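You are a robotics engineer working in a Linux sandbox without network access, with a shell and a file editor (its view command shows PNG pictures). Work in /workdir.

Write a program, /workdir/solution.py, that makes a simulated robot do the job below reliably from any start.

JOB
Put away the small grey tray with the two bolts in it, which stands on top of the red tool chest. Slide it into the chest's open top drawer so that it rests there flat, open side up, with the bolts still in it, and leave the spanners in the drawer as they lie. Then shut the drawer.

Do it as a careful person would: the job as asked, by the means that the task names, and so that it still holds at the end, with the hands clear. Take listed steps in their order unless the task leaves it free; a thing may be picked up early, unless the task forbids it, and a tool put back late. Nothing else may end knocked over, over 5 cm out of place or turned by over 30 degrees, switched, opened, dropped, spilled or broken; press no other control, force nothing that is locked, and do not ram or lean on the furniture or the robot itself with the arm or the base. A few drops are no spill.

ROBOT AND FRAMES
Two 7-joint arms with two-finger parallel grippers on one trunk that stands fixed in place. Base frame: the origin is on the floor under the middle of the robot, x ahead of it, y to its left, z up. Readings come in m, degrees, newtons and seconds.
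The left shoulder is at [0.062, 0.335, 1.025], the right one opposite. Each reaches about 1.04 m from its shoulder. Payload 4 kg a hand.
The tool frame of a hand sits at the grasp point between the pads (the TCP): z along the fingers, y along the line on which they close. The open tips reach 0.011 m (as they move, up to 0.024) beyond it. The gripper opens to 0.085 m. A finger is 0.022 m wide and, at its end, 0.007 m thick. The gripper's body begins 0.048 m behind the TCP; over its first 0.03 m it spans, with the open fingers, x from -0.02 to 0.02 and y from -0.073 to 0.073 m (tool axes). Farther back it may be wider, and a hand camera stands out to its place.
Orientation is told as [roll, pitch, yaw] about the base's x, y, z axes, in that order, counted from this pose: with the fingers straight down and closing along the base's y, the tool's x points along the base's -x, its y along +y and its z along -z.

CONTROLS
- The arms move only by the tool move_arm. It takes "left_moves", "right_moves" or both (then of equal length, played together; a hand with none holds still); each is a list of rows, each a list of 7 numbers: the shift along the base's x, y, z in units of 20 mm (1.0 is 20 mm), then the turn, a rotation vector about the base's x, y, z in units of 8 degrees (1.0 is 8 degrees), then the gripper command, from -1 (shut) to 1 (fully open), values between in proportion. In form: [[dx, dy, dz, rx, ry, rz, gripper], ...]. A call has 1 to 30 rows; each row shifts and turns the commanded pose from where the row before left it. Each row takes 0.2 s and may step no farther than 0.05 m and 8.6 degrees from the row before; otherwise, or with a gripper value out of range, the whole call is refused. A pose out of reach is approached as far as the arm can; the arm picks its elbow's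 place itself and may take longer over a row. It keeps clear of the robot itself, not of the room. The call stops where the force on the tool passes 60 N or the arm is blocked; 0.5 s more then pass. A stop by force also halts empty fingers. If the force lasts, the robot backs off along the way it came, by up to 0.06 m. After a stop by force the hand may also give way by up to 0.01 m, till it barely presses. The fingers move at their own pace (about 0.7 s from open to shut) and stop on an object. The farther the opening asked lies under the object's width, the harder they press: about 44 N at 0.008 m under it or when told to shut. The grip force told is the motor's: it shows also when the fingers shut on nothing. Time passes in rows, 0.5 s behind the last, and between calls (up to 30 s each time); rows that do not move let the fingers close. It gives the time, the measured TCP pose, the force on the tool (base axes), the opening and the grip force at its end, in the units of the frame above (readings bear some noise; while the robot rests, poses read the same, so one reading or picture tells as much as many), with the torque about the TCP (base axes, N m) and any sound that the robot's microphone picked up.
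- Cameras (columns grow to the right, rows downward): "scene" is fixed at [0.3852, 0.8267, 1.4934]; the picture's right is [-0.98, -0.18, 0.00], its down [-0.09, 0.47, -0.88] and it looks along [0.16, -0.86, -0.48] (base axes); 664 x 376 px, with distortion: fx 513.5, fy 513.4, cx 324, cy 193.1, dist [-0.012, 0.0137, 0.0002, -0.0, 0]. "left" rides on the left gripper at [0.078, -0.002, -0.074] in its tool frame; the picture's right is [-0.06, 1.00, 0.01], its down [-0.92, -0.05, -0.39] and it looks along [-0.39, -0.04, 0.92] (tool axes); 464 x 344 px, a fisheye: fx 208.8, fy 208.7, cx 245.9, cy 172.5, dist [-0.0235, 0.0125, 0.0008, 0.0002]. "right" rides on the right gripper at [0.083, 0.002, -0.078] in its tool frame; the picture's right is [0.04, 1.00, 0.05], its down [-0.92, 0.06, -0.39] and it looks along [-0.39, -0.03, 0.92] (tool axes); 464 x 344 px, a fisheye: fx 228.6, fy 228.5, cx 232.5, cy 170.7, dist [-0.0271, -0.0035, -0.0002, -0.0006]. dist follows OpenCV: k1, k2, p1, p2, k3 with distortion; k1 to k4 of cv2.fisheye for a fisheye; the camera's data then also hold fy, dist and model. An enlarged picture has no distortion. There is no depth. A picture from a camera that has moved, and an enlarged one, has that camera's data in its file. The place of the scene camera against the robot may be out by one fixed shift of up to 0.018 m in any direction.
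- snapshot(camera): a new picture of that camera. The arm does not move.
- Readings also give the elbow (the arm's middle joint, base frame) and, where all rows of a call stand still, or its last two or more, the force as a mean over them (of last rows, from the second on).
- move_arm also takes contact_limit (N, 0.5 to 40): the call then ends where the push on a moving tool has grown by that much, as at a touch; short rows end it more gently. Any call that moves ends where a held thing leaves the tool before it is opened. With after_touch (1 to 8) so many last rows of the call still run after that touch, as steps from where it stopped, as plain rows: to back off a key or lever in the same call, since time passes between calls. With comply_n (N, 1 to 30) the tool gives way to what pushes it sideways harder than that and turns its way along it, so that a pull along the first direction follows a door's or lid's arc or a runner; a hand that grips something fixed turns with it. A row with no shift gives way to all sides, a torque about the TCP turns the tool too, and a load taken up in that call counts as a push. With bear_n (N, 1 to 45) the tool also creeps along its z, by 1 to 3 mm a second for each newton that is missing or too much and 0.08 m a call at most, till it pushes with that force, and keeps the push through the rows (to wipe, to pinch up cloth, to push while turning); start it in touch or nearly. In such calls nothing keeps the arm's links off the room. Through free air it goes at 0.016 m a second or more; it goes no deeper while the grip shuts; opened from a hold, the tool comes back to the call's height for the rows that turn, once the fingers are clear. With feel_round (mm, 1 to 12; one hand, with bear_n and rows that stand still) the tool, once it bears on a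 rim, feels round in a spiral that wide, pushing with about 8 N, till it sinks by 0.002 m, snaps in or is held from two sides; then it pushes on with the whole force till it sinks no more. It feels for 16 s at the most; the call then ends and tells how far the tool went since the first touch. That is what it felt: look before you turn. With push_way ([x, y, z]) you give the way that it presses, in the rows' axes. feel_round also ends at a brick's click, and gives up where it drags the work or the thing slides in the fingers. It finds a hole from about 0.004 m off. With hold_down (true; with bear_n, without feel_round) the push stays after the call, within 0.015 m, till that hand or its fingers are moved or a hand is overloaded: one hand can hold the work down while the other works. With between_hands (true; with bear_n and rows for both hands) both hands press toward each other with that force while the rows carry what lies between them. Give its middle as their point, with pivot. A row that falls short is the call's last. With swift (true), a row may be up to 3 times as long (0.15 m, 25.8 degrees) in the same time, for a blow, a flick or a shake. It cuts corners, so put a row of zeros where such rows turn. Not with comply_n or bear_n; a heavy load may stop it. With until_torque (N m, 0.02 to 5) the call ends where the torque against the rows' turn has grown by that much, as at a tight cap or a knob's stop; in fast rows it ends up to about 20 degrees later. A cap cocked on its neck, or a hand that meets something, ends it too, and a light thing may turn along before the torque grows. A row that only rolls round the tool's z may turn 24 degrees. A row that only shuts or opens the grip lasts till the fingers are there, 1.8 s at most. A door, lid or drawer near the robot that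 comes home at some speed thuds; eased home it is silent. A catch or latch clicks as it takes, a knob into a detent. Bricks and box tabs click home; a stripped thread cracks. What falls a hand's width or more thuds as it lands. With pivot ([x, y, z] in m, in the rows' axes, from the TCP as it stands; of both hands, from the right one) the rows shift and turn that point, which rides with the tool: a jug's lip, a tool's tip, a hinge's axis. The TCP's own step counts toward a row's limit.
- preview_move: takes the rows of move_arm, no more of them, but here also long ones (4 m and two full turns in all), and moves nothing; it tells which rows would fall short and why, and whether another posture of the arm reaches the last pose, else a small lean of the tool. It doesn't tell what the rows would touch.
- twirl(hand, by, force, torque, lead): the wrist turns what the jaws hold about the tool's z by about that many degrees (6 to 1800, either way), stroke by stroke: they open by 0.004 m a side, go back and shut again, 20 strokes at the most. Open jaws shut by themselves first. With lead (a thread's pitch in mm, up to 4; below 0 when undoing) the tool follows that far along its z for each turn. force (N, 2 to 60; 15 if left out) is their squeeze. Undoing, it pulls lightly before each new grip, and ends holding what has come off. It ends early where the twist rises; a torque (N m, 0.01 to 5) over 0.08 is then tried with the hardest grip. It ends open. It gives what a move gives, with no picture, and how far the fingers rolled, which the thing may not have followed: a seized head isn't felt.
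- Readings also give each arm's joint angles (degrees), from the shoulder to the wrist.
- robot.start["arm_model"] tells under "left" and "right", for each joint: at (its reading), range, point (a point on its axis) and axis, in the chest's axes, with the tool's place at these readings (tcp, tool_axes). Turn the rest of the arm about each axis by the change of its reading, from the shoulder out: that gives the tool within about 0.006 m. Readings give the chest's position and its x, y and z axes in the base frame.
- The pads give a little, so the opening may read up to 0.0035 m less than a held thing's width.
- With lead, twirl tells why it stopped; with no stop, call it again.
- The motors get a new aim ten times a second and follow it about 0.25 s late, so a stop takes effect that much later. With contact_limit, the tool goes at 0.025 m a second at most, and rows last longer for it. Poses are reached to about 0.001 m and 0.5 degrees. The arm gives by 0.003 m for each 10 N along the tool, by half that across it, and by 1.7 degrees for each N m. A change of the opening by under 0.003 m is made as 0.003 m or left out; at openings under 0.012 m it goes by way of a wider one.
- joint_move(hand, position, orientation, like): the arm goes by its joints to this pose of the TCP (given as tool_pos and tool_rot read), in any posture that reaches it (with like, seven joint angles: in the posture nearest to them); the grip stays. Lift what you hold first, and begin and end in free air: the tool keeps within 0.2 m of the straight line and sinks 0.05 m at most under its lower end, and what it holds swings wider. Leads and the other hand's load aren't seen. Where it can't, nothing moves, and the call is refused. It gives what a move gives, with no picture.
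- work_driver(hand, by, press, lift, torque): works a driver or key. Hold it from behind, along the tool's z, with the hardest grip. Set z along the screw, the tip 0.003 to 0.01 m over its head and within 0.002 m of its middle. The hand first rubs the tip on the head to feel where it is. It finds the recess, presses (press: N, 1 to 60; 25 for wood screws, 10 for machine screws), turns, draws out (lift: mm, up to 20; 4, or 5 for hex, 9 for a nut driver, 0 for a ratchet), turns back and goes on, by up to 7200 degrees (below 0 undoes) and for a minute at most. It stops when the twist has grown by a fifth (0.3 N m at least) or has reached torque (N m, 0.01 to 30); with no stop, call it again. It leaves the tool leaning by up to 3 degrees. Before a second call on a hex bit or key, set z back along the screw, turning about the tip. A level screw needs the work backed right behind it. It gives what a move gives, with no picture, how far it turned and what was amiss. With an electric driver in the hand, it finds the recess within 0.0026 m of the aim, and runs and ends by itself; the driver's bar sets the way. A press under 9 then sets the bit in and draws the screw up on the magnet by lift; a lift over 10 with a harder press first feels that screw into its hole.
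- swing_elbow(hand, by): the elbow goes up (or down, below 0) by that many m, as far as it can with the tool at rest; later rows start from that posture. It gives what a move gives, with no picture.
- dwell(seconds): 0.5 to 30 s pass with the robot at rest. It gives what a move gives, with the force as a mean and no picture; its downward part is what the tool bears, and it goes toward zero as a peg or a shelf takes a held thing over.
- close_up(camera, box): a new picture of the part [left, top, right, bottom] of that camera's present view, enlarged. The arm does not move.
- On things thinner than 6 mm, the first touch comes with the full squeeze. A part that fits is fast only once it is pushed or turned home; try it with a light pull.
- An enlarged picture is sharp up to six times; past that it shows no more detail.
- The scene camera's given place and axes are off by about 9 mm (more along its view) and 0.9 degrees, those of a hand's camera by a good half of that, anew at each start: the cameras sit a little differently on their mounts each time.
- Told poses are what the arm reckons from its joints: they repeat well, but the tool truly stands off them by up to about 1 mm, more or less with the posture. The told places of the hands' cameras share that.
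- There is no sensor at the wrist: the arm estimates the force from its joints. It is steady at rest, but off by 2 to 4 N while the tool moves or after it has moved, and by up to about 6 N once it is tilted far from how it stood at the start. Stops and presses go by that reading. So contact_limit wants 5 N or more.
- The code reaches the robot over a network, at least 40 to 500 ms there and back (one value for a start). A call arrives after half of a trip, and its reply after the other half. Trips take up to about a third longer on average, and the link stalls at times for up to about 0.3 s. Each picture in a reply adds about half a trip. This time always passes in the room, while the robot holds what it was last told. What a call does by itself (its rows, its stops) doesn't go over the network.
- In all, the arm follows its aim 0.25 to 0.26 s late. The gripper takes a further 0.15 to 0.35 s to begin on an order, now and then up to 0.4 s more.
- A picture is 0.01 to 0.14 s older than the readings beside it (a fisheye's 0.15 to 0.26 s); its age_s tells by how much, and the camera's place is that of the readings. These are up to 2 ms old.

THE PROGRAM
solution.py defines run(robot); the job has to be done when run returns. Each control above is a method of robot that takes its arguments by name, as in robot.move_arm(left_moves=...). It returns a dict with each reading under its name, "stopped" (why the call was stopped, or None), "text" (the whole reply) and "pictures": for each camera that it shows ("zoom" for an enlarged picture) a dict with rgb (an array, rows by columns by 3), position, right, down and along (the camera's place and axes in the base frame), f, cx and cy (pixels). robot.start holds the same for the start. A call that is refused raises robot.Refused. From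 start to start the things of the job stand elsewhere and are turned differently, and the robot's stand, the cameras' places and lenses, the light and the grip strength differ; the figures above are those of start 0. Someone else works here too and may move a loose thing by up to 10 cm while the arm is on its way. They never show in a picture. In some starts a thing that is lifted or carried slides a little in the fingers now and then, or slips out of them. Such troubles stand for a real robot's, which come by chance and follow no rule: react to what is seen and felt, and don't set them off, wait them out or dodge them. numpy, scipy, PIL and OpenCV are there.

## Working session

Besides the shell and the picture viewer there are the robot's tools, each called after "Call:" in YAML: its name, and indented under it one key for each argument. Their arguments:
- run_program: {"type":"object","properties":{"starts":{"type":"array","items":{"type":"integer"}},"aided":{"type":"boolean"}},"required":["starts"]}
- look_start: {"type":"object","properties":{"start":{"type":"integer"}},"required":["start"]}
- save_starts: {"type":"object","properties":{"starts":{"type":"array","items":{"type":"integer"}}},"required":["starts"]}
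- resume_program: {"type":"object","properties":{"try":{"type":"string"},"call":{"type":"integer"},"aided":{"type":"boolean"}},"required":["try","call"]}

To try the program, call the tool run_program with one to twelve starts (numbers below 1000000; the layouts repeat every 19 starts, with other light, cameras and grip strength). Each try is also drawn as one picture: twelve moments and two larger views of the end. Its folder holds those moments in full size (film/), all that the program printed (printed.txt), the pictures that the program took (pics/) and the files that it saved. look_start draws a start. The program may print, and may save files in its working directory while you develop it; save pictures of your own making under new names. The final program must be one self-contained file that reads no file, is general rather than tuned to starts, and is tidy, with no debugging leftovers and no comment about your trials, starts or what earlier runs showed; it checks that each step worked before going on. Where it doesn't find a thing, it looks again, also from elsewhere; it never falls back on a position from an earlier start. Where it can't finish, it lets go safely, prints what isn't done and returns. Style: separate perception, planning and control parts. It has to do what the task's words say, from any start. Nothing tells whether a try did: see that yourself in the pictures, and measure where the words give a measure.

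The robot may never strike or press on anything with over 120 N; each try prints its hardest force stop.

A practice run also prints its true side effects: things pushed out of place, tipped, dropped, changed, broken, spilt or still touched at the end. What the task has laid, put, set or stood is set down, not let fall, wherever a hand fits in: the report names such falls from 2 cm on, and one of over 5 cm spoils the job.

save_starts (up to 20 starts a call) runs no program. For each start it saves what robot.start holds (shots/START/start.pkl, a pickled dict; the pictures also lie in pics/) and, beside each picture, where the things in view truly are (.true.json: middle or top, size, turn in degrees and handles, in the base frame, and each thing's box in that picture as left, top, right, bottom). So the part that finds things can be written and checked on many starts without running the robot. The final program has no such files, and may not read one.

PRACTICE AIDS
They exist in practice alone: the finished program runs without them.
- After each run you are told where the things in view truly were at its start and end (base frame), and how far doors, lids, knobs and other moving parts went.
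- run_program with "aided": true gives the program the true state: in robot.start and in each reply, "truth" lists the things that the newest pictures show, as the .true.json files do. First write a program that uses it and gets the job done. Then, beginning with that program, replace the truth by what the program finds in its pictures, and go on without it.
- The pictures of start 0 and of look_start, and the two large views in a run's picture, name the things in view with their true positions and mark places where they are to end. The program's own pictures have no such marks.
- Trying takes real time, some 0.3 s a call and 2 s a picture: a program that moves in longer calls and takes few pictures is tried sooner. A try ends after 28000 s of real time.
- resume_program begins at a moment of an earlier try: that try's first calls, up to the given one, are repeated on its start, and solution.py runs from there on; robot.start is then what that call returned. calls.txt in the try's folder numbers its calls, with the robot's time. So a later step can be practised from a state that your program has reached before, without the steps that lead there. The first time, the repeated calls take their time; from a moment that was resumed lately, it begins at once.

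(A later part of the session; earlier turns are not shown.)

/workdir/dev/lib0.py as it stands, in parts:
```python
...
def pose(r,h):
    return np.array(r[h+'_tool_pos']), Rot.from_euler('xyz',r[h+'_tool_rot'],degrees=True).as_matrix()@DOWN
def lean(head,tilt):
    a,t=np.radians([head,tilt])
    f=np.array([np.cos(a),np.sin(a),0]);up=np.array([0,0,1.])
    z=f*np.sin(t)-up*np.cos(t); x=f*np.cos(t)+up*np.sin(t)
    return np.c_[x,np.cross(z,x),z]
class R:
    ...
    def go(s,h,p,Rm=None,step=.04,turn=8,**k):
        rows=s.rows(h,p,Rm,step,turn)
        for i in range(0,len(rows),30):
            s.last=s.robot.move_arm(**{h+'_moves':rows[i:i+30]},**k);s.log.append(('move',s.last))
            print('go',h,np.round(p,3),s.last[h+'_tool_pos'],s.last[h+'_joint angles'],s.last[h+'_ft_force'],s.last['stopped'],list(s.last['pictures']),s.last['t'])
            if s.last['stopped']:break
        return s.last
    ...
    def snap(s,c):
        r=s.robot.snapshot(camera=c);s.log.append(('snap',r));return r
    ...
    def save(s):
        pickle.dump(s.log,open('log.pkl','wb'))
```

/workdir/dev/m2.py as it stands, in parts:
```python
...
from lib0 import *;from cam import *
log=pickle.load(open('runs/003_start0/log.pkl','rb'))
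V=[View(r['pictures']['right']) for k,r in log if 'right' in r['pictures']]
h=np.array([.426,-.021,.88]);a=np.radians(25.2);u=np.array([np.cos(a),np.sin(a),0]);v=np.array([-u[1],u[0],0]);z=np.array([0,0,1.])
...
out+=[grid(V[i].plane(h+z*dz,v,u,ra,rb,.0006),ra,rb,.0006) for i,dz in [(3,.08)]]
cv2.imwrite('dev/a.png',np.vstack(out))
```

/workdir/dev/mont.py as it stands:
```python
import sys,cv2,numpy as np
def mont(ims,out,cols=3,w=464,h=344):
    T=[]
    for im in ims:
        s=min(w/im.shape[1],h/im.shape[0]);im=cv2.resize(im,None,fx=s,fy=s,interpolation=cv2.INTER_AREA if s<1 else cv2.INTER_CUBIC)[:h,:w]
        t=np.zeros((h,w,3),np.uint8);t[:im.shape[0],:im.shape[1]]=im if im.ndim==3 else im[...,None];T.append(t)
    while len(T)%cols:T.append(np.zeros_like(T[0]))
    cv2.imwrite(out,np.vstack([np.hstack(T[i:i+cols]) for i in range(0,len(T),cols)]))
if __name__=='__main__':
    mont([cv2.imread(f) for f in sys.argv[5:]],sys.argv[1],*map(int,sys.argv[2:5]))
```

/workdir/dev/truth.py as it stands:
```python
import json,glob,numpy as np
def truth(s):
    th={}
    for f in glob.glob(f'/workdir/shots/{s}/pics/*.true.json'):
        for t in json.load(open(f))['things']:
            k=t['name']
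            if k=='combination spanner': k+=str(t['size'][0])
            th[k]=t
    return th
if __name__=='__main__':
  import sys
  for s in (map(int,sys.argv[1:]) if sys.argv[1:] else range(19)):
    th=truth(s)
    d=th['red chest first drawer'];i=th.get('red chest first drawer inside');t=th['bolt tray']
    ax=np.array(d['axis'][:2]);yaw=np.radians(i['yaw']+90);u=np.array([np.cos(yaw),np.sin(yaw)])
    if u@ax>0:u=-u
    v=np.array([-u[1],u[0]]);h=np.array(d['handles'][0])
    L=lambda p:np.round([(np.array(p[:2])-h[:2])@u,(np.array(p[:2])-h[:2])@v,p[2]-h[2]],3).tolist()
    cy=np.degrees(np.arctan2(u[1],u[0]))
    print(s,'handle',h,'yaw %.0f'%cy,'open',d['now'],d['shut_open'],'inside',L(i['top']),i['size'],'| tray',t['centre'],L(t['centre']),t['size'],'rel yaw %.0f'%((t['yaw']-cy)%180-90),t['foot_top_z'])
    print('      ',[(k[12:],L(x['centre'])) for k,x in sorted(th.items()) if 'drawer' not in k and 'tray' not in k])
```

```bash
cd /workdir; python3 dev/truth.py 0 19 38 1 20 39 58 77 8 27 46 14 33 52| grep handle; python3 - <<'E'
import sys;sys.path.insert(0,'dev')
from mont import *
import pickle
ims=[]
for s in list(range(19,57))+[58,77]:
    d=pickle.load(open(f'shots/{s}/start.pkl','rb'))
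    im=d['pictures']['left']['rgb'][...,::-1].copy();cv2.putText(im,str(s),(10,40),0,1.4,(0,255,255),3);ims.append(im)
mont(ims,'dev/a.png',7,200,148)
E
```

```text
0 handle [ 0.426 -0.021  0.88 ] yaw 25 open 0.29 [0.0, 0.328] inside [0.22, 0.001, -0.07] [0.576, 0.32] | tray [0.811, 0.015, 0.975] [0.364, -0.13, 0.095] [0.124, 0.096, 0.029] rel yaw -28 [0.96, 0.99]
19 handle [ 0.426 -0.021  0.88 ] yaw 25 open 0.29 [0.0, 0.328] inside [0.22, 0.001, -0.07] [0.576, 0.32] | tray [0.811, 0.015, 0.975] [0.364, -0.13, 0.095] [0.124, 0.096, 0.029] rel yaw -28 [0.96, 0.99]
38 handle [ 0.426 -0.021  0.88 ] yaw 25 open 0.29 [0.0, 0.328] inside [0.22, 0.001, -0.07] [0.576, 0.32] | tray [0.811, 0.015, 0.975] [0.364, -0.13, 0.095] [0.124, 0.096, 0.029] rel yaw -28 [0.96, 0.99]
1 handle [0.415 0.341 0.886] yaw 64 open 0.2283 [0.0, 0.328] inside [0.22, -0.002, -0.071] [0.576, 0.32] | tray [0.516, 0.621, 0.981] [0.296, 0.032, 0.095] [0.127, 0.097, 0.029] rel yaw -63 [0.966, 0.996]
20 handle [0.415 0.341 0.886] yaw 64 open 0.2283 [0.0, 0.328] inside [0.22, -0.002, -0.071] [0.576, 0.32] | tray [0.516, 0.621, 0.981] [0.296, 0.032, 0.095] [0.127, 0.097, 0.029] rel yaw -63 [0.966, 0.996]
39 handle [0.415 0.341 0.886] yaw 64 open 0.2283 [0.0, 0.328] inside [0.22, -0.002, -0.071] [0.576, 0.32] | tray [0.516, 0.621, 0.981] [0.296, 0.032, 0.095] [0.127, 0.097, 0.029] rel yaw -63 [0.966, 0.996]
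58 handle [0.415 0.341 0.886] yaw 64 open 0.2283 [0.0, 0.328] inside [0.22, -0.002, -0.071] [0.576, 0.32] | tray [0.516, 0.621, 0.981] [0.296, 0.032, 0.095] [0.127, 0.097, 0.029] rel yaw -63 [0.966, 0.996]
77 handle [0.415 0.341 0.886] yaw 64 open 0.2283 [0.0, 0.328] inside [0.22, -0.002, -0.071] [0.576, 0.32] | tray [0.516, 0.621, 0.981] [0.296, 0.032, 0.095] [0.127, 0.097, 0.029] rel yaw -63 [0.966, 0.996]
8 handle [ 0.42  -0.088  0.872] yaw 22 open 0.3213 [0.0, 0.328] inside [0.219, -0.001, -0.071] [0.576, 0.32] | tray [0.752, 0.113, 0.967] [0.383, 0.062, 0.095] [0.125, 0.093, 0.03] rel yaw 30 [0.952, 0.982]
27 handle [ 0.42  -0.088  0.872] yaw 22 open 0.3213 [0.0, 0.328] inside [0.219, -0.001, -0.071] [0.576, 0.32] | tray [0.752, 0.112, 0.967] [0.383, 0.061, 0.095] [0.125, 0.093, 0.03] rel yaw 30 [0.952, 0.982]
46 handle [ 0.42  -0.088  0.872] yaw 22 open 0.3213 [0.0, 0.328] inside [0.219, -0.001, -0.071] [0.576, 0.32] | tray [0.752, 0.112, 0.967] [0.383, 0.061, 0.095] [0.125, 0.093, 0.03] rel yaw 30 [0.952, 0.982]
14 handle [ 0.494 -0.085  0.878] yaw 15 open 0.2278 [0.0, 0.328] inside [0.22, -0.0, -0.071] [0.576, 0.32] | tray [0.855, -0.154, 0.972] [0.331, -0.16, 0.094] [0.122, 0.097, 0.029] rel yaw 24 [0.958, 0.987]
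33 handle [ 0.494 -0.085  0.878] yaw 15 open 0.2278 [0.0, 0.328] inside [0.22, -0.0, -0.071] [0.576, 0.32] | tray [0.855, -0.154, 0.972] [0.331, -0.16, 0.094] [0.122, 0.097, 0.029] rel yaw 24 [0.958, 0.987]
52 handle [ 0.494 -0.085  0.878] yaw 15 open 0.2278 [0.0, 0.328] inside [0.22, -0.0, -0.071] [0.576, 0.32] | tray [0.855, -0.154, 0.972] [0.331, -0.16, 0.094] [0.122, 0.097, 0.029] rel yaw 24 [0.958, 0.987]
```

View /workdir/dev/a.png

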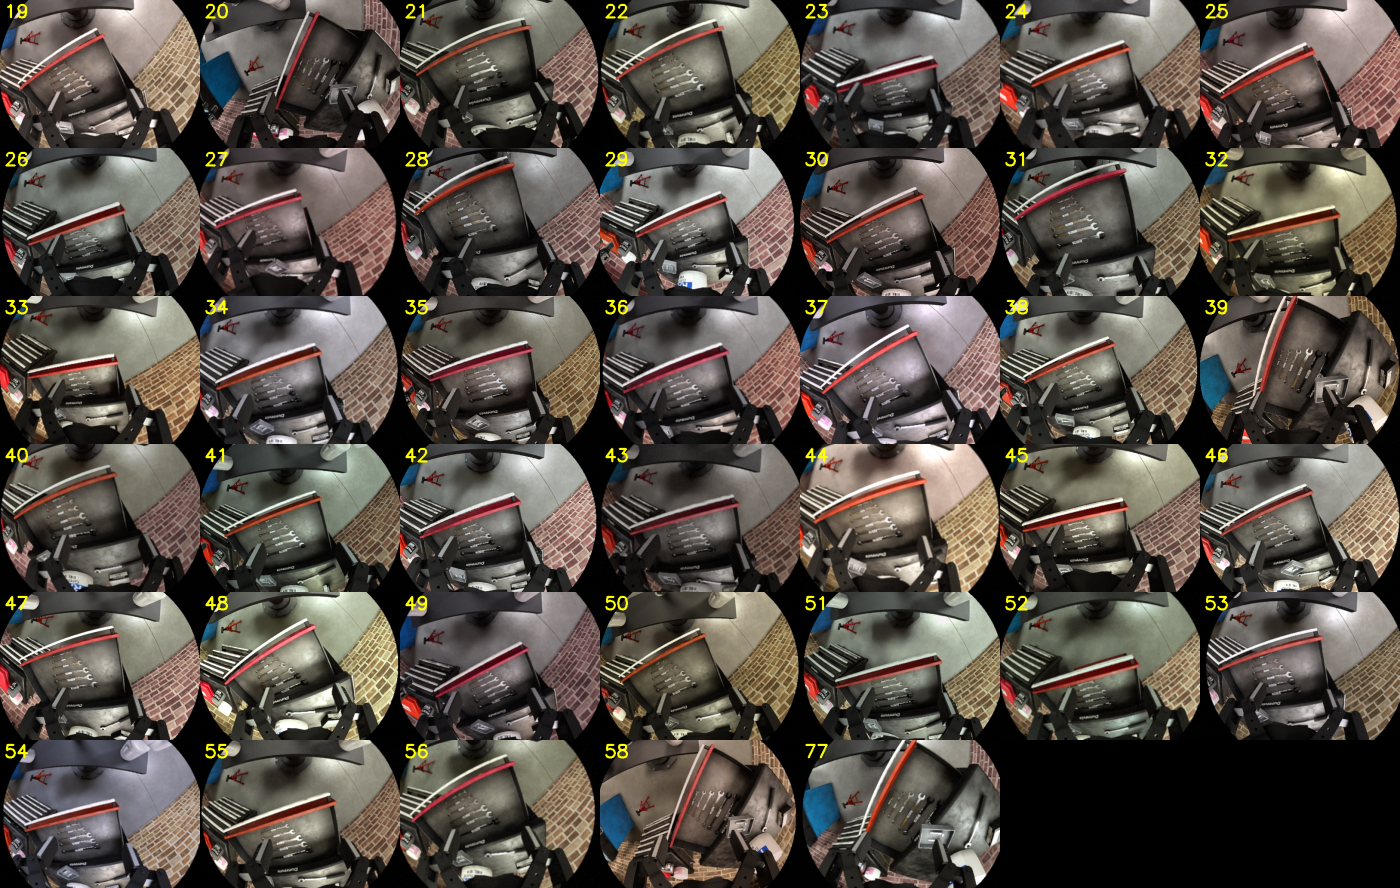

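```bash
cd /workdir; cat > dev/proto.py <<'E'
UP=np.array([0,0,1.])
def unit(deg): return np.array([np.cos(np.radians(deg)),np.sin(np.radians(deg)),0.])
SPH=np.array([[0,s*y,z,r] for s in(-1,1) for y,z,r in[(.011,.013,.011),(.011,-.005,.011),(.018,-.025,.017),(.033,-.048,.02),(.047,-.072,.021)]]
 +[[0,0,z,.042] for z in np.arange(-.105,-.3,-.03)]+[[-.046,0,-.102,.025],[.083,0,-.097,.026],[0,0,-.31,.06]]+[[.056,y,-.152,.026] for y in(-.028,0,.028)])
def boxd(P,lo,hi):
    q=np.maximum(lo-P,P-hi);return np.linalg.norm(np.maximum(q,0),axis=-1)+np.minimum(q.max(-1),0)
SH={'left':np.array([.062,.335,1.025]),'right':np.array([.062,-.335,1.025])}
def reach(h,p,Rm):
    return .725-np.linalg.norm(p-.31*Rm[:,2]-SH[h],axis=-1)
def plan(H,yaw,op,tc,tyaw,size,verbose=False):
    C=np.c_[unit(yaw),unit(yaw+90),UP];edge=op+.026
    boxes=[([-.008,-.31,-1],[.042,.31,.018]),([.04,.289,-1],[1,.30,.01]),([.04,-.30,-1],[1,-.289,.01]),([edge,-.35,-1],[1,.35,.12])]
    sp=[(.072,.151,.016),(.106,.173,.02),(.143,.207,.026),(.193,.252,.034),(.238,.275,.038),(.301,.309,.044)]
    spts=np.array([[u+a*w/2,b*l/2] for u,l,w in sp for a in(-1,1) for b in np.linspace(-1,1,9)])
    G=np.array([[u,s*v] for u in np.arange(.09,.27,.005) for v in np.arange(.16,.24,.005) for s in(-1,1)])
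    best=[]
    for k in range(4):
        n=unit(tyaw+90*k);half=size[k%2]/2;along=size[1-k%2]/2
        for s in(-1,1):
            head=tyaw+90*k+90*s
            for tilt in range(15,60,5):
                t=np.radians(tilt);Rm=lean(head,tilt);hz=.002+.005+.024*np.cos(t)+.011*np.sin(t)
                off=n*half-unit(head)*.012*np.sin(t)+UP*hz;p=tc+off
                for h in SH:
                    m=min(reach(h,p,Rm),reach(h,p+UP*.05,Rm))
                    if m<0.005:continue
                    S=(p+SPH[:,:3]@Rm.T-H)@C;deep=max(0,(S[:,0]+SPH[:,3]).max()-edge)
                    for ph in np.arange(-135,136,7.5):
                        Rz=Rot.from_euler('z',ph-head,degrees=True).as_matrix()
                        P=np.c_[G,np.full(len(G),-.071)]+Rz@off
                        S=P[:,None]+SPH[:,:3]@(Rz@Rm).T
                        ch=np.min([(boxd(S,np.array(a),np.array(b))-SPH[:,3]).min(1) for a,b in boxes],0)
                        A=np.c_[unit(ph),unit(ph+90)][:2];hs=np.array([along,half]);ext=np.abs(A)@hs
                        ct=np.min([G[:,0]-ext[0]-.042,edge-G[:,0]-ext[0],.289-abs(G[:,1])-ext[1],boxd((spts-G[:,None])@A,-hs,hs).min(1)],0)
                        Pw=P@C.T+H;Rw=C@Rz@Rm
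                        turn=(ph+yaw-head+180)%360-180
                        sc=np.minimum(np.minimum(ch,ct),.028)+.2*np.minimum(ct,.035)-.0002*tilt-.00005*abs(turn)-.04*np.linalg.norm(Pw-p,axis=1)-.05*deep+.2*min(m,.03)-(reach(h,Pw+UP*.15,Rw)<.01)
                        i=sc.argmax();best.append((sc[i],h,p,head,tilt,Pw[i],ph+yaw,ch[i],ct[i],G[i],m,deep,turn,ph))
    b=max(best,key=lambda b:b[0])
    print('plan %s head %.0f tilt %d'%(b[1],(b[3]+180)%360-180,b[4]),'hand %.3f tray %.3f'%b[7:9],b[9],'reach %.3f deep %.3f turn %.0f ph %.0f'%b[10:14])
    return b[1:7]
def both(r,tl,tr):
    a=r.rows('left',*tl);b=r.rows('right',*tr);n=max(len(a),len(b))
    f=lambda a:[[x*len(a)/n for x in a[0][:6]]+[a[0][6]]]*n
    r.last=r.robot.move_arm(left_moves=f(a),right_moves=f(b));r.log.append(('move',r.last))
    print('both',r.last['stopped'],r.last['t'],[(r.last[h+'_tool_pos'],r.last[h+'_joint angles']) for h in SH])
def tag(r,name,cams):
    for c in cams:
        r.snap(c);r.log[-1]=(name,r.log[-1][1])
def grip(r,h,w):
    r.g[h]=w/.0425-1;r.last=r.robot.move_arm(**{h+'_moves':[[0,0,0,0,0,0,r.g[h]]]*3});r.log.append(('move',r.last))
    print('grip',r.last[h+'_grip_width'],r.last[h+'_grasp_force'],r.last[h+'_ft_force'],r.last['stopped'])
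def run(robot):
    r=R(robot)
    try: job(r)
    finally: r.save()
def job(r):
    robot=r.robot
    T={t['name']:t for t in robot.start['truth']}
    d=T['red chest first drawer'];H=np.array(d['handles'][0]);op=d['now'];i=np.array(T['red chest first drawer inside']['top'])-H
    yaw=np.degrees(np.arctan2(i[1],i[0]));u=unit(yaw);v=unit(yaw+90)
    rows={h+'_moves':[[0,0,0,0,0,float(np.sign(robot.start[h+'_joint angles'][6])*(1 if h=='left' else -1)*20/8),.026/.0425-1]]*9 for h in SH}
    r.g={h:.026/.0425-1 for h in SH}
    r.last=robot.move_arm(**rows);print(r.last['text'])
    both(r,(H-.03*u+.17*v+.28*UP,lean(yaw-20,40)),(H-.03*u-.17*v+.28*UP,lean(yaw+10,40)))
    tag(r,'A',['left','right','scene'])
    both(r,(H+(op-.08)*u+.14*v+.22*UP,lean(yaw-35,55)),(H+(op-.08)*u-.16*v+.22*UP,lean(yaw,55)))
    tag(r,'B',['left','right'])
    tr=lambda:[t for k,x in r.log[::-1] for t in x.get('truth',[]) if t['name']=='bolt tray'][0]
    parked=False
    for k in range(3):
        t=tr();print(t);tc=np.array(t['centre']);tc[2]=t['foot_top_z'][0]
        h,p,head,tilt,P,ph=plan(H,yaw,op,tc,t['yaw'],t['size'])
        o='left' if h=='right' else 'right';sg=1 if o=='left' else -1
        r.go(o,[.36,sg*.42,1.17],lean(sg*10,25))
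        r.go(h,p+UP*.05,lean(head,tilt));tag(r,'hover',[h])
        if np.linalg.norm(np.array(tr()['centre'])-t['centre'])<.003:break
    r.go(h,p,lean(head,tilt),step=.005,contact_limit=8);tag(r,'down',[h])
    grip(r,h,0);tag(r,'gripped',[h,'scene'])
    p=pose(r.last,h)[0];back=(tc-H)@u+.08+.012-(op+.026)
    r.go(h,p-u*back,None,step=.006,contact_limit=15);tag(r,'off',[h,'scene'])
    r.go(h,np.r_[P[:2],p[2]],lean(ph,tilt),step=.015,turn=5);tag(r,'over',[h])
    r.go(h,P+UP*.03,lean(ph,tilt),step=.012);tag(r,'low',[h])
    r.go(h,P-UP*.012,lean(ph,tilt),step=.002,contact_limit=6);print(r.last['text']);tag(r,'set',[h,'scene'])
    grip(r,h,.026)
    r.go(h,P+UP*.07,lean(ph,tilt),step=.01);tag(r,'released',[h])
    r.go(h,P+UP*.2,lean(ph,tilt));tag(r,'above',[h,'scene'])
    q=H-u*.016
    r.go(h,q-u*.03+UP*.13,lean(yaw,30));r.go(h,q-u*.03,lean(yaw,30),step=.02);tag(r,'prepush',[h,'scene'])
    for a in np.linspace(0.02,op-.02,4):
        r.go(h,q+u*a,lean(yaw,30),step=.01,contact_limit=40)
    for a in np.arange(op-.016,op+.012,.004):
        r.go(h,pose(r.last,h)[0]+u*.004,None,step=.002,contact_limit=30);print('   ',(pose(r.last,h)[0]-H)@u-op,np.array(r.last[h+'_ft_force'])@u,[l for l in r.last['text'].split('\n') if not l.startswith(('left','right','chest','t:'))])
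        if np.linalg.norm(r.last[h+'_ft_force'])>35:break
    tag(r,'pushed',[h,'scene'])
    r.go(h,q+u*(op-.06),lean(yaw,30),step=.02)
    r.go(h,q+u*(op-.18)+UP*.15,lean(yaw,40));tag(r,'shut',[h,'scene'])
E
cat dev/lib0.py dev/proto.py > solution.py; python3 - <<'E'
import sys,time;sys.path.insert(0,'dev')
from solution import *
from truth import truth
for s in range(19):
    T=truth(s);d=T['red chest first drawer'];t=T['bolt tray'];tc=np.array(t['centre']);tc[2]=t['foot_top_z'][0]
    t0=time.time();print(s,d['now'],end=' ');plan(np.array(d['handles'][0]),T['red chest first drawer inside']['yaw']+90,d['now'],tc,t['yaw'],t['size'])
print(time.time()-t0)
E
```

```text
0 0.29 plan left head -3 tilt 35 hand 0.051 tray 0.031 [ 0.135 -0.21 ] reach 0.048 deep 0.108 turn -62 ph -90
1 0.2283 plan left head 91 tilt 20 hand 0.027 tray 0.025 [0.145 0.195] reach 0.104 deep 0.126 turn -4 ph 22
2 0.25 plan right head 35 tilt 20 hand 0.021 tray 0.021 [ 0.125 -0.2  ] reach 0.041 deep 0.084 turn -108 ph -90
3 0.3238 plan right head 16 tilt 35 hand 0.067 tray 0.029 [ 0.14 -0.21] reach 0.039 deep 0.084 turn -86 ph -90
4 0.25 plan left head -6 tilt 40 hand 0.026 tray 0.022 [ 0.175 -0.2  ] reach 0.042 deep 0.090 turn 6 ph -22
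5 0.2797 plan left head 15 tilt 35 hand 0.037 tray 0.030 [ 0.14 -0.21] reach 0.032 deep 0.090 turn -83 ph -90
6 0.2808 plan right head 70 tilt 45 hand 0.046 tray 0.026 [ 0.14  -0.205] reach 0.026 deep 0.018 turn -128 ph -82
7 0.2578 plan right head 13 tilt 40 hand 0.026 tray 0.024 [ 0.135 -0.205] reach 0.050 deep 0.072 turn -76 ph -82
8 0.3213 plan left head -38 tilt 20 hand 0.045 tray 0.027 [0.19  0.215] reach 0.049 deep 0.044 turn 60 ph 0
9 0.318 plan right head 14 tilt 20 hand 0.032 tray 0.027 [ 0.16 -0.2 ] reach 0.031 deep 0.119 turn -12 ph -15
10 0.2331 plan left head -8 tilt 30 hand 0.023 tray 0.021 [ 0.16  -0.195] reach 0.029 deep 0.112 turn 10 ph -22
11 0.2683 plan left head -42 tilt 35 hand 0.024 tray 0.026 [ 0.195 -0.215] reach 0.049 deep 0.033 turn -22 ph -90
12 0.3176 plan right head 48 tilt 25 hand 0.064 tray 0.029 [ 0.14 -0.21] reach 0.050 deep 0.083 turn -118 ph -90
13 0.2341 plan right head 9 tilt 30 hand 0.023 tray 0.022 [ 0.16  -0.195] reach 0.026 deep 0.102 turn -12 ph -22
14 0.2278 plan right head 39 tilt 35 hand 0.028 tray 0.016 [ 0.14  -0.195] reach 0.048 deep 0.083 turn -62 ph -38
15 0.25 plan left head -44 tilt 30 hand 0.027 tray 0.025 [0.19  0.215] reach 0.036 deep 0.039 turn 64 ph 0
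16 0.2923 plan right head 49 tilt 35 hand 0.053 tray 0.029 [ 0.135 -0.21 ] reach 0.050 deep 0.042 turn -120 ph -90
17 0.2746 plan right head -4 tilt 35 hand 0.025 tray 0.024 [ 0.195 -0.215] reach 0.027 deep 0.100 turn 23 ph 0
18 0.2714 plan right head 28 tilt 30 hand 0.032 tray 0.031 [ 0.135 -0.21 ] reach 0.040 deep 0.078 turn -94 ph -90
16.062365293502808
```

Call:
run_program:
  starts: [0,14]
  aided: true

```text
start 0: the program ran to its end; ended at 107 s after 54 calls; force stops 0; side effects: none; picture: runs/006_start0/film.png
truly, at the start (base frame, m): bolt tray middle [0.811, 0.015, 0.975], turned 87.0 degrees; red chest first drawer inside top [0.625, 0.073, 0.81], turned -65.0 degrees; red chest first drawer middle [0.586, 0.054, 0.834], slid to 0.29 (shut 0.0, open 0.328); combination spanner middle [0.491, 0.01, 0.812], turned -65.0 degrees; combination spanner middle [0.522, 0.024, 0.812], turned -65.0 degrees
truly, at the end (base frame, m): bolt tray middle [0.902, -0.03, 0.824], turned 25.0 degrees; red chest first drawer middle [0.848, 0.177, 0.834], slid to -0.0 (shut 0.0, open 0.328); ratchet middle [0.728, 0.284, 0.977], turned -52.0 degrees
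truly, parts that move: red chest first drawer slides from 0 (shut) to 328 (open) mm: 290 at the start, -0 to 290 on the way, -0 at the end; red chest second drawer slides from 0 (shut) to 328 (open) mm: 0 at the start, 0 to 0 on the way, 0 at the end; red chest third drawer slides from 0 (shut) to 328 (open) mm: 0 at the start, 0 to 0 on the way, 0 at the end; red chest fourth drawer slides from 0 (shut) to 328 (open) mm: 0 at the start, 0 to 0 on the way, 0 at the end
8, 61.8, 23.9] [0.5, 2.3, 0.3] None [] 67.2
go left [ 0.384 -0.041  1.01 ] [0.3854, -0.04, 1.0111] [91.5, 29.2, 38.3, 87.8, 13.8, 65.4, -88.4] [-0.3, 0.3, 0.7] None [] 71.3
go left [ 0.384 -0.041  0.88 ] [0.3844, -0.041, 0.881] [89.5, 39.2, 35.4, 98.5, 11.4, 46.4, -93.9] [-0.4, 0.3, -0.4] None [] 74.3
go left [ 0.43  -0.019  0.88 ] [0.4257, -0.0223, 0.8806] [83.7, 39.3, 35.0, 98.3, 11.7, 43.8, -89.3] [-7.6, -3.5, 2.1] None [] 77.8
go left [0.505 0.016 0.88 ] [0.5055, 0.0153, 0.8805] [72.2, 40.3, 33.7, 95.9, 11.8, 39.6, -80.9] [-7.2, -2.1, 3.8] None [] 82.2
go left [0.58  0.052 0.88 ] [0.5808, 0.0512, 0.8798] [60.5, 42.3, 30.8, 90.4, 10.7, 38.1, -72.2] [-5.2, -5.1, 3.6] None [] 86.3
go left [0.656 0.087 0.88 ] [0.6563, 0.087, 0.8794] [49.1, 45.8, 27.3, 81.8, 9.1, 39.0, -63.8] [-5.6, -3.8, 1.7] None [] 90.4
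go left [0.66  0.089 0.879] [0.661, 0.0928, 0.8778] [48.4, 46.1, 27.2, 81.5, 9.1, 38.9, -63.3] [-1.6, -2.4, -2.0] None [] 91.8
    -0.02890796032973114 -2.4717826602640733 []
go left [0.665 0.095 0.878] [0.6635, 0.0945, 0.8774] [47.8, 46.3, 26.9, 80.9, 8.9, 39.2, -62.7] [-3.4, -1.7, -0.6] None [] 93.1
    -0.02592137440584963 -3.800365840156012 ['heard: click']
go left [0.667 0.096 0.877] [0.6649, 0.0945, 0.8766] [47.4, 46.5, 26.6, 80.4, 8.7, 39.6, -62.4] [-7.3, -2.5, -0.8] None [] 94.5
    -0.02465549453608934 -7.6684330803817575 []
go left [0.669 0.096 0.877] [0.6658, 0.0943, 0.8755] [47.1, 46.7, 26.4, 80.0, 8.6, 39.9, -62.2] [-11.3, -3.3, -0.5] None [] 95.9
    -0.0239271365205741 -11.626920311304662 []
go left [0.669 0.096 0.876] [0.6671, 0.094, 0.874] [46.7, 47.0, 26.1, 79.5, 8.4, 40.2, -61.8] [-15.6, -4.9, -1.5] None [] 97.3
    -0.022879809492649616 -16.19835511735555 []
go left [0.671 0.096 0.874] [0.6676, 0.094, 0.8734] [46.4, 47.1, 25.8, 79.1, 8.2, 40.5, -61.6] [-19.0, -6.7, -1.9] None [] 98.6
    -0.022427709539163898 -20.04143190789113 []
go left [0.671 0.096 0.873] [0.6685, 0.0939, 0.8715] [46.1, 47.4, 25.6, 78.7, 8.0, 40.7, -61.3] [-22.8, -7.7, -2.4] None [] 100.0
    -0.021656640573268993 -23.90450105817884 []
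go left [0.672 0.096 0.872] [0.6695, 0.0937, 0.8705] [45.7, 47.6, 25.3, 78.3, 7.8, 41.0, -61.0] [-28.6, -9.7, -3.2] None [] 101.4
    -0.020837862567056498 -30.00307952620538 []
go left [0.619 0.07  0.88 ] [0.6369, 0.0824, 0.8866] [53.4, 44.1, 29.9, 85.8, 10.5, 37.3, -67.1] [-0.7, -0.2, -0.4] None [] 104.3
go left [0.511 0.019 1.03 ] [0.5102, 0.0196, 1.0303] [81.6, 30.9, 41.5, 88.3, 21.4, 55.9, -82.3] [-0.5, -0.1, -0.2] None [] 106.3

start 14: the program ran to its end; ended at 93 s after 52 calls; force stops 0; side effects: none; picture: runs/006_start14/film.png
truly, at the start (base frame, m): bolt tray middle [0.855, -0.154, 0.972], turned -51.0 degrees; red chest first drawer inside top [0.707, -0.028, 0.807], turned -75.0 degrees; red chest first drawer middle [0.665, -0.039, 0.831], slid to 0.2278 (shut 0.0, open 0.328); combination spanner middle [0.564, -0.066, 0.809], turned -76.0 degrees; combination spanner middle [0.596, -0.058, 0.809], turned -75.0 degrees; ratchet middle [0.809, 0.186, 0.974], turned -67.0 degrees; combination spanner middle [0.633, -0.048, 0.81], turned -76.0 degrees
truly, at the end (base frame, m): bolt tray middle [0.901, -0.177, 0.821], turned -112.0 degrees; red chest first drawer middle [0.885, 0.02, 0.831], slid to -0.0 (shut 0.0, open 0.328); combination spanner middle [0.784, -0.007, 0.809], turned -76.0 degrees; combination spanner middle [0.816, 0.001, 0.809], turned -75.0 degrees; ratchet middle [0.809, 0.186, 0.974], turned -67.0 degrees; combination spanner middle [0.853, 0.011, 0.81], turned -76.0 degrees; hex bolt middle [0.883, -0.169, 0.819], turned -11.0 degrees; combination spanner middle [0.901, 0.024, 0.81], turned -75.0 degrees
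truly, parts that move: red chest first drawer slides from 0 (shut) to 328 (open) mm: 227.8 at the start, -0 to 227.8 on the way, -0 at the end; red chest second drawer slides from 0 (shut) to 328 (open) mm: 0 at the start, 0 to 0 on the way, 0 at the end; red chest third drawer slides from 0 (shut) to 328 (open) mm: 0 at the start, 0 to 0 on the way, 0 at the end; red chest fourth drawer slides from 0 (shut) to 328 (open) mm: 0 at the start, 0 to 0 on the way, 0 at the end
-1.0] None
go right [ 0.697 -0.178  0.91 ] [0.6974, -0.1788, 0.9106] [173.0, -50.7, 125.7, 88.1, 83.2, 63.3, -97.5] [0.0, -0.5, -2.9] None [] 58.6
go right [ 0.697 -0.178  1.04 ] [0.6967, -0.1772, 1.0394] [171.9, -42.8, 119.2, 76.7, 72.1, 73.3, -81.7] [-1.5, 1.1, -0.5] None [] 60.7
go right [ 0.45  -0.097  1.008] [0.4489, -0.0977, 1.0072] [148.9, -26.5, 89.1, 118.4, 61.7, 52.9, -74.9] [-2.1, -0.3, -2.4] None [] 63.7
go right [ 0.45  -0.097  0.878] [0.4499, -0.0956, 0.8781] [169.3, -37.0, 114.3, 130.1, 92.8, 45.7, -105.9] [-1.8, 1.6, -2.7] None [] 65.8
go right [ 0.498 -0.084  0.878] [0.4958, -0.085, 0.8779] [169.2, -40.8, 116.1, 122.3, 90.5, 45.7, -96.9] [-4.8, 1.3, -0.8] None [] 69.3
go right [ 0.558 -0.068  0.878] [0.5584, -0.0681, 0.8777] [170.8, -46.2, 118.1, 111.1, 87.6, 47.5, -86.2] [-5.6, 0.3, -1.8] None [] 72.7
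go right [ 0.619 -0.052  0.878] [0.6189, -0.0516, 0.8776] [172.9, -51.4, 119.2, 99.3, 84.6, 49.3, -76.0] [-5.4, 0.0, -2.6] None [] 76.0
go right [ 0.679 -0.035  0.878] [0.6803, -0.0348, 0.8778] [175.4, -56.9, 119.6, 86.3, 81.4, 51.0, -65.4] [-2.5, -1.6, -4.3] None [] 79.4
go right [ 0.684 -0.034  0.878] [0.6853, -0.0331, 0.8794] [175.6, -57.2, 119.6, 85.3, 81.3, 51.2, -64.7] [0.0, 1.0, -1.1] None [] 80.7
    -0.029585889758816125 0.2585093829509414 ['heard: click']
go right [ 0.689 -0.032  0.879] [0.6885, -0.0329, 0.8788] [175.4, -58.1, 118.5, 84.5, 81.9, 52.2, -64.2] [-2.8, -1.4, -2.1] None [] 82.1
    -0.026442959892412576 -3.0667376272180085 []
go right [ 0.692 -0.032  0.879] [0.6885, -0.0328, 0.8789] [175.5, -58.3, 118.3, 84.1, 81.5, 52.6, -63.6] [-9.7, -4.8, -0.3] None [] 83.4
    -0.026417108954117502 -10.611129882286269 []
go right [ 0.692 -0.032  0.879] [0.6886, -0.0327, 0.879] [175.3, -59.0, 117.2, 83.5, 81.6, 53.8, -63.0] [-19.0, -8.5, 1.3] None [] 84.8
    -0.026294657141140737 -20.551495944599832 []
go right [ 0.692 -0.032  0.879] [0.6887, -0.0325, 0.8791] [175.2, -59.7, 116.0, 82.8, 81.9, 55.2, -62.5] [-27.2, -11.9, 3.0] None [] 86.2
    -0.026146354389868898 -29.35169957052977 []
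go right [ 0.693 -0.031  0.879] [0.6886, -0.0321, 0.8794] [175.1, -60.5, 114.8, 82.2, 82.2, 56.6, -61.9] [-35.2, -15.8, 5.3] None [] 87.5
    -0.02613955151137018 -38.08795613857185 []
go right [ 0.641 -0.046  0.878] [0.6564, -0.0425, 0.8777] [172.3, -56.7, 115.6, 93.7, 88.5, 52.3, -73.4] [-1.1, 2.0, -2.1] None [] 89.8
go right [ 0.525 -0.077  1.028] [0.525, -0.0771, 1.0274] [155.5, -30.6, 96.5, 114.3, 77.5, 51.8, -81.7] [-1.4, 2.9, -2.0] None [] 91.9
```

```bash
cd /workdir; grep -v -E '^(left|right|chest|t:)' runs/006_start14/printed.txt | head -18 | cut -c1-260; cat > dev/show.py <<'E'
import sys,pickle;sys.path.insert(0,'/workdir/dev')
from mont import *
log=pickle.load(open(sys.argv[1]+'/log.pkl','rb'));ims=[]
for k,r in log:
    for c,p in r['pictures'].items():
        if f'{k}:{c[0]}' in sys.argv[2:] or (k in sys.argv[2:] and c!='scene'):
            im=p['rgb'][...,::-1].copy();cv2.putText(im,k,(5,20),0,.7,(0,255,255),2);ims.append(im)
mont(ims,'/workdir/dev/a.png',3,464,344)
E
python3 dev/show.py runs/006_start14 A B hover gripped off set set:s released prepush shut
```

```text
both None 5.9 [([0.4213, 0.0714, 1.1581], [112.0, -6.4, 50.9, 103.1, 42.8, 62.3, -69.3]), ([0.5091, -0.2576, 1.158], [82.9, -22.4, 60.3, 106.1, 20.6, 45.7, -1.8])]
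both None 9.7 [([0.6008, 0.0891, 1.0977], [48.9, 9.9, 26.1, 112.3, -1.5, 4.0, -4.0]), ([0.6788, -0.2014, 1.0975], [151.2, -18.6, 134.4, 106.1, 56.8, 9.5, -45.9])]
{'name': 'bolt tray', 'centre': [0.855, -0.154, 0.972], 'size': [0.122, 0.097, 0.029], 'yaw': -51.0, 'tilt': 0, 'foot_top_z': [0.958, 0.987]}
plan right head 39 tilt 35 hand 0.028 tray 0.016 [ 0.14  -0.195] reach 0.048 deep 0.083 turn -62 ph -38
go left [0.36 0.42 1.17] [0.3593, 0.4199, 1.1705] [53.4, -30.5, 35.2, 104.3, 29.2, 78.8, -28.7] [-2.8, -0.5, -0.5] None [] 22.5
go right [ 0.811 -0.111  1.041] [0.8112, -0.1119, 1.0415] [167.8, -58.5, 110.8, 47.6, 48.9, 62.5, 8.0] [-1.6, 0.2, -2.9] None [] 25.2
go right [ 0.811 -0.111  0.991] [0.8108, -0.1102, 0.9904] [165.9, -60.9, 112.2, 54.7, 51.1, 55.7, 4.9] [-1.8, -0.7, -3.4] None [] 29.3
grip 0.0027 37.5 [-1.8, -0.8, -3.3] None
go right [ 0.648 -0.154  0.991] [0.6486, -0.1535, 0.9902] [144.8, -43.8, 108.6, 96.1, 49.3, 38.0, -10.0] [0.6, 1.0, -1.9] None [] 39.8
go right [ 0.697 -0.178  0.991] [0.697, -0.1787, 0.9903] [174.3, -42.6, 128.2, 81.8, 70.8, 64.7, -85.4] [0.5, 1.0, -1.3] None [] 44.7
go right [ 0.697 -0.178  0.87 ] [0.6973, -0.1784, 0.8703] [175.1, -52.8, 130.6, 89.9, 85.8, 59.4, -102.0] [-1.5, 0.6, -1.0] None [] 48.0
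go right [ 0.697 -0.178  0.828] [0.6973, -0.1788, 0.8445] [175.1, -55.8, 130.5, 90.4, 89.1, 59.6, -104.4] [-1.1, -0.7, -1.9] stopped in row 19 (right hand): the force on the tool changed by as much as was asked; the commanded pose now lies on the row's line, a
stopped in row 19 (right hand): the force on the tool changed by as much as was asked; the commanded pose now lies on the row's line, as far along as the tool got
grip 0.0261 0.0 [-0.6, 0.2, -1.0] None
go right [ 0.697 -0.178  0.91 ] [0.6974, -0.1788, 0.9106] [173.0, -50.7, 125.7, 88.1, 83.2, 63.3, -97.5] [0.0, -0.5, -2.9] None [] 58.6
go right [ 0.697 -0.178  1.04 ] [0.6967, -0.1772, 1.0394] [171.9, -42.8, 119.2, 76.7, 72.1, 73.3, -81.7] [-1.5, 1.1, -0.5] None [] 60.7
go right [ 0.45  -0.097  1.008] [0.4489, -0.0977, 1.0072] [148.9, -26.5, 89.1, 118.4, 61.7, 52.9, -74.9] [-2.1, -0.3, -2.4] None [] 63.7
go right [ 0.45  -0.097  0.878] [0.4499, -0.0956, 0.8781] [169.3, -37.0, 114.3, 130.1, 92.8, 45.7, -105.9] [-1.8, 1.6, -2.7] None [] 65.8
```

View /workdir/dev/a.png

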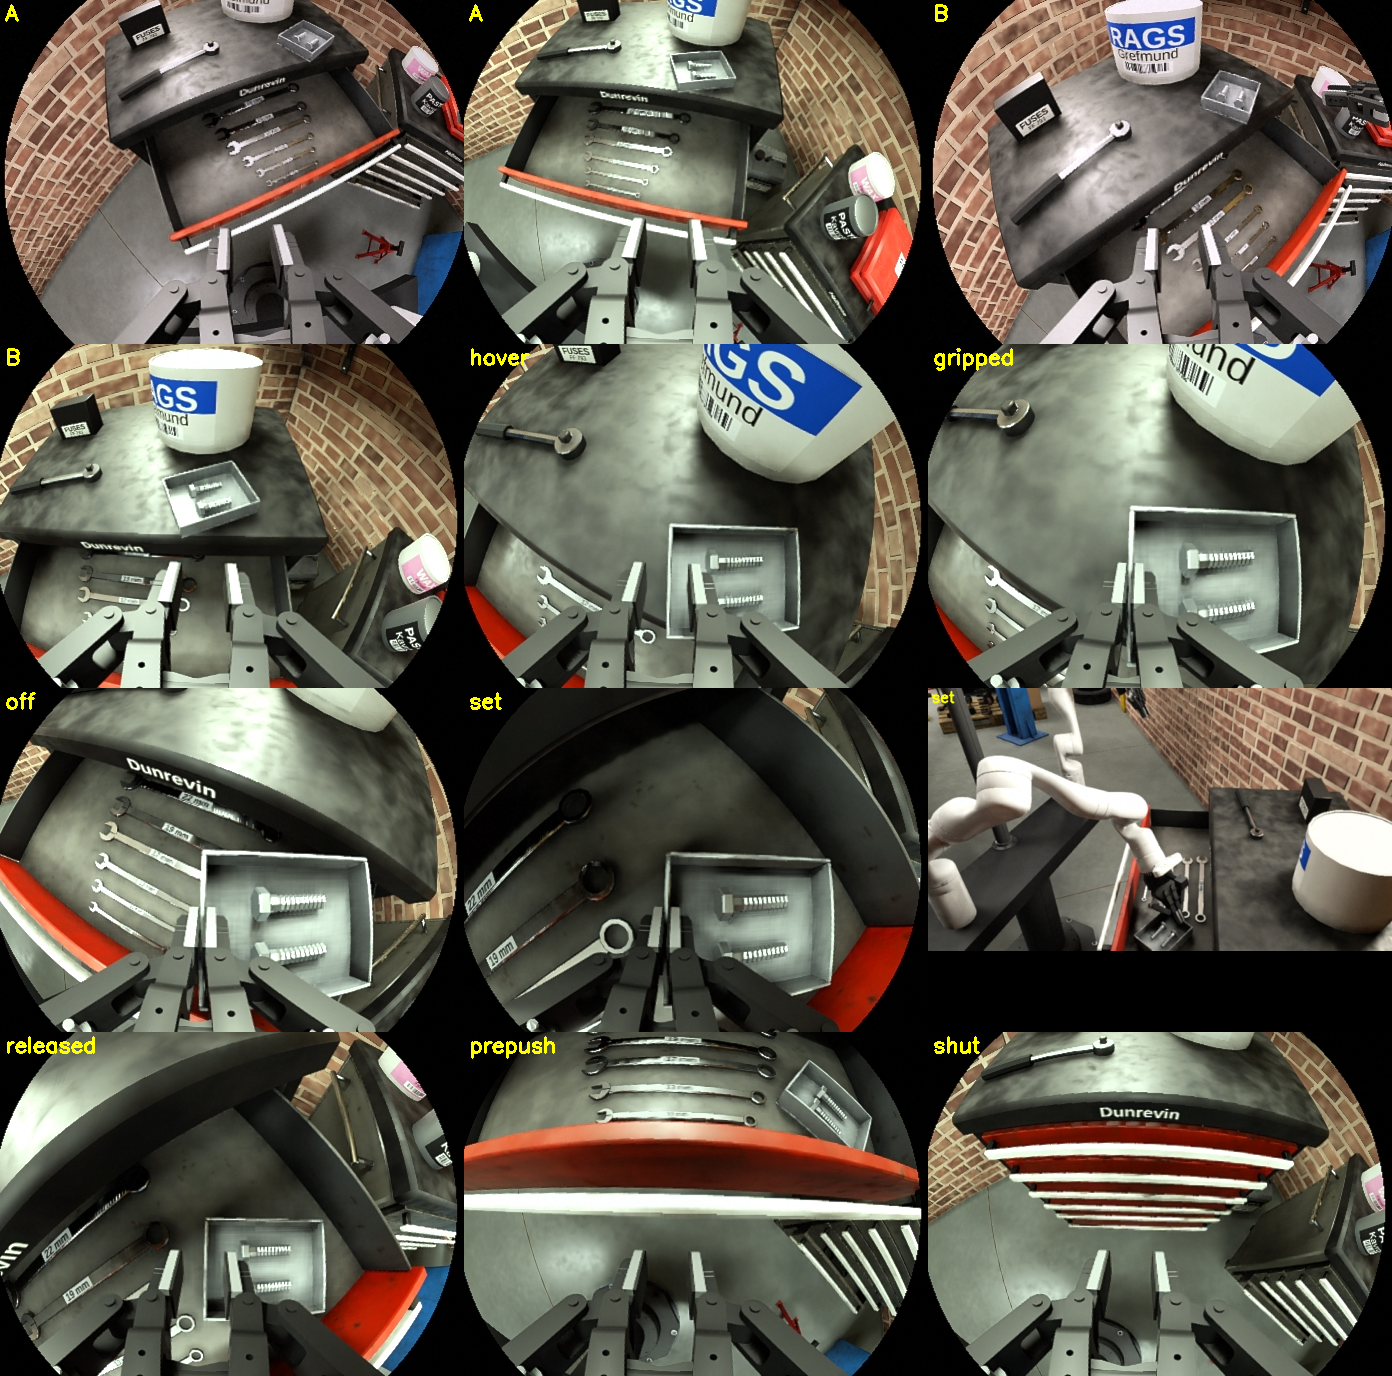

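```bash
cd /workdir; grep -E 'joint angles|elbow' runs/006_start14/printed.txt | head -4;  grep -v -E '^(left|right|chest|t:)' runs/006_start0/printed.txt | head -22 | cut -c1-200; python3 dev/show.py runs/006_start0 hover  set set:s shut:s
```

```text
left_joint angles: [73.1, 20.2, 74.7, 77.3, -19.5, 96.7, -2.1]
left_elbow: [0.1142, 0.188, 1.4181]
right_joint angles: [74.9, 15.9, 74.7, 80.7, -15.6, 94.5, -2.1]
right_elbow: [0.1012, -0.215, 1.4281]
both None 6.3 [([0.3256, 0.12, 1.1602], [41.3, -10.8, -25.1, 107.2, 35.3, 71.8, -79.6]), ([0.471, -0.1882, 1.1603], [54.0, -12.5, 37.6, 107.2, -7.6, 45.3, 24.4])]
both None 9.9 [([0.5562, 0.1955, 1.0994], [22.1, -0.4, 1.6, 122.5, 68.4, 9.9, -74.6]), ([0.6854, -0.0761, 1.1], [44.1, 21.3, 32.9, 98.4, -67.8, 17.6, 64.2])]
{'name': 'bolt tray', 'centre': [0.811, 0.015, 0.975], 'size': [0.124, 0.096, 0.029], 'yaw': 87.0, 'tilt': 0, 'foot_top_z': [0.96, 0.99]}
plan left head -3 tilt 35 hand 0.051 tray 0.031 [ 0.135 -0.21 ] reach 0.048 deep 0.108 turn -62 ph -90
go right [ 0.36 -0.42  1.17] [0.3598, -0.4205, 1.1699] [55.6, -31.4, 36.0, 104.3, 30.2, 79.3, -29.7] [3.1, 1.6, -0.9] None [] 29.3
go left [0.807 0.077 1.043] [0.8069, 0.0784, 1.0436] [16.3, 47.8, -18.5, 46.1, 31.3, 56.9, -32.2] [0.2, -0.6, 0.2] None [] 32.7
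go left [0.807 0.077 0.993] [0.8066, 0.0766, 0.9928] [16.4, 48.9, -16.6, 53.1, 32.5, 49.2, -35.9] [0.3, 0.3, 1.4] None [] 36.9
grip 0.0029 38.8 [0.8, 0.5, 1.2] None
go left [0.68  0.017 0.993] [0.6797, 0.0165, 0.9931] [27.6, 36.6, -12.3, 76.2, 38.8, 43.3, -55.5] [0.3, 1.0, 0.6] None [] 46.5
go left [ 0.691 -0.121  0.993] [0.6915, -0.1201, 0.9921] [10.2, 57.1, -51.4, 50.2, 28.5, 53.7, 21.9] [-0.9, 1.1, 1.1] None [] 50.8
go left [ 0.691 -0.121  0.872] [0.6904, -0.1197, 0.8718] [8.8, 63.6, -48.2, 60.7, 32.6, 38.6, 20.1] [0.1, 1.2, 2.1] None [] 54.2
go left [ 0.691 -0.121  0.83 ] [0.6908, -0.1199, 0.8421] [8.7, 65.7, -46.9, 62.2, 33.1, 34.8, 20.2] [-0.3, 1.8, 2.2] stopped in row 20 (left hand): the force on the tool changed by as much as was aske
stopped in row 20 (left hand): the force on the tool changed by as much as was asked; the commanded pose now lies on the row's line, as far along as the tool got
grip 0.026 0.0 [-0.3, 1.8, 1.8] None
go left [ 0.691 -0.121  0.912] [0.6899, -0.1203, 0.9109] [9.3, 60.8, -48.6, 58.2, 30.4, 43.0, 20.8] [-0.2, 1.9, 0.6] None [] 65.2
go left [ 0.691 -0.121  1.042] [0.6902, -0.1206, 1.0417] [12.6, 55.2, -50.8, 42.3, 25.8, 61.8, 23.9] [0.5, 2.3, 0.3] None [] 67.2
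go left [ 0.384 -0.041  1.01 ] [0.3854, -0.04, 1.0111] [91.5, 29.2, 38.3, 87.8, 13.8, 65.4, -88.4] [-0.3, 0.3, 0.7] None [] 71.3
go left [ 0.384 -0.041  0.88 ] [0.3844, -0.041, 0.881] [89.5, 39.2, 35.4, 98.5, 11.4, 46.4, -93.9] [-0.4, 0.3, -0.4] None [] 74.3
go left [ 0.43  -0.019  0.88 ] [0.4257, -0.0223, 0.8806] [83.7, 39.3, 35.0, 98.3, 11.7, 43.8, -89.3] [-7.6, -3.5, 2.1] None [] 77.8
go left [0.505 0.016 0.88 ] [0.5055, 0.0153, 0.8805] [72.2, 40.3, 33.7, 95.9, 11.8, 39.6, -80.9] [-7.2, -2.1, 3.8] None [] 82.2
go left [0.58  0.052 0.88 ] [0.5808, 0.0512, 0.8798] [60.5, 42.3, 30.8, 90.4, 10.7, 38.1, -72.2] [-5.2, -5.1, 3.6] None [] 86.3
go left [0.656 0.087 0.88 ] [0.6563, 0.087, 0.8794] [49.1, 45.8, 27.3, 81.8, 9.1, 39.0, -63.8] [-5.6, -3.8, 1.7] None [] 90.4
```

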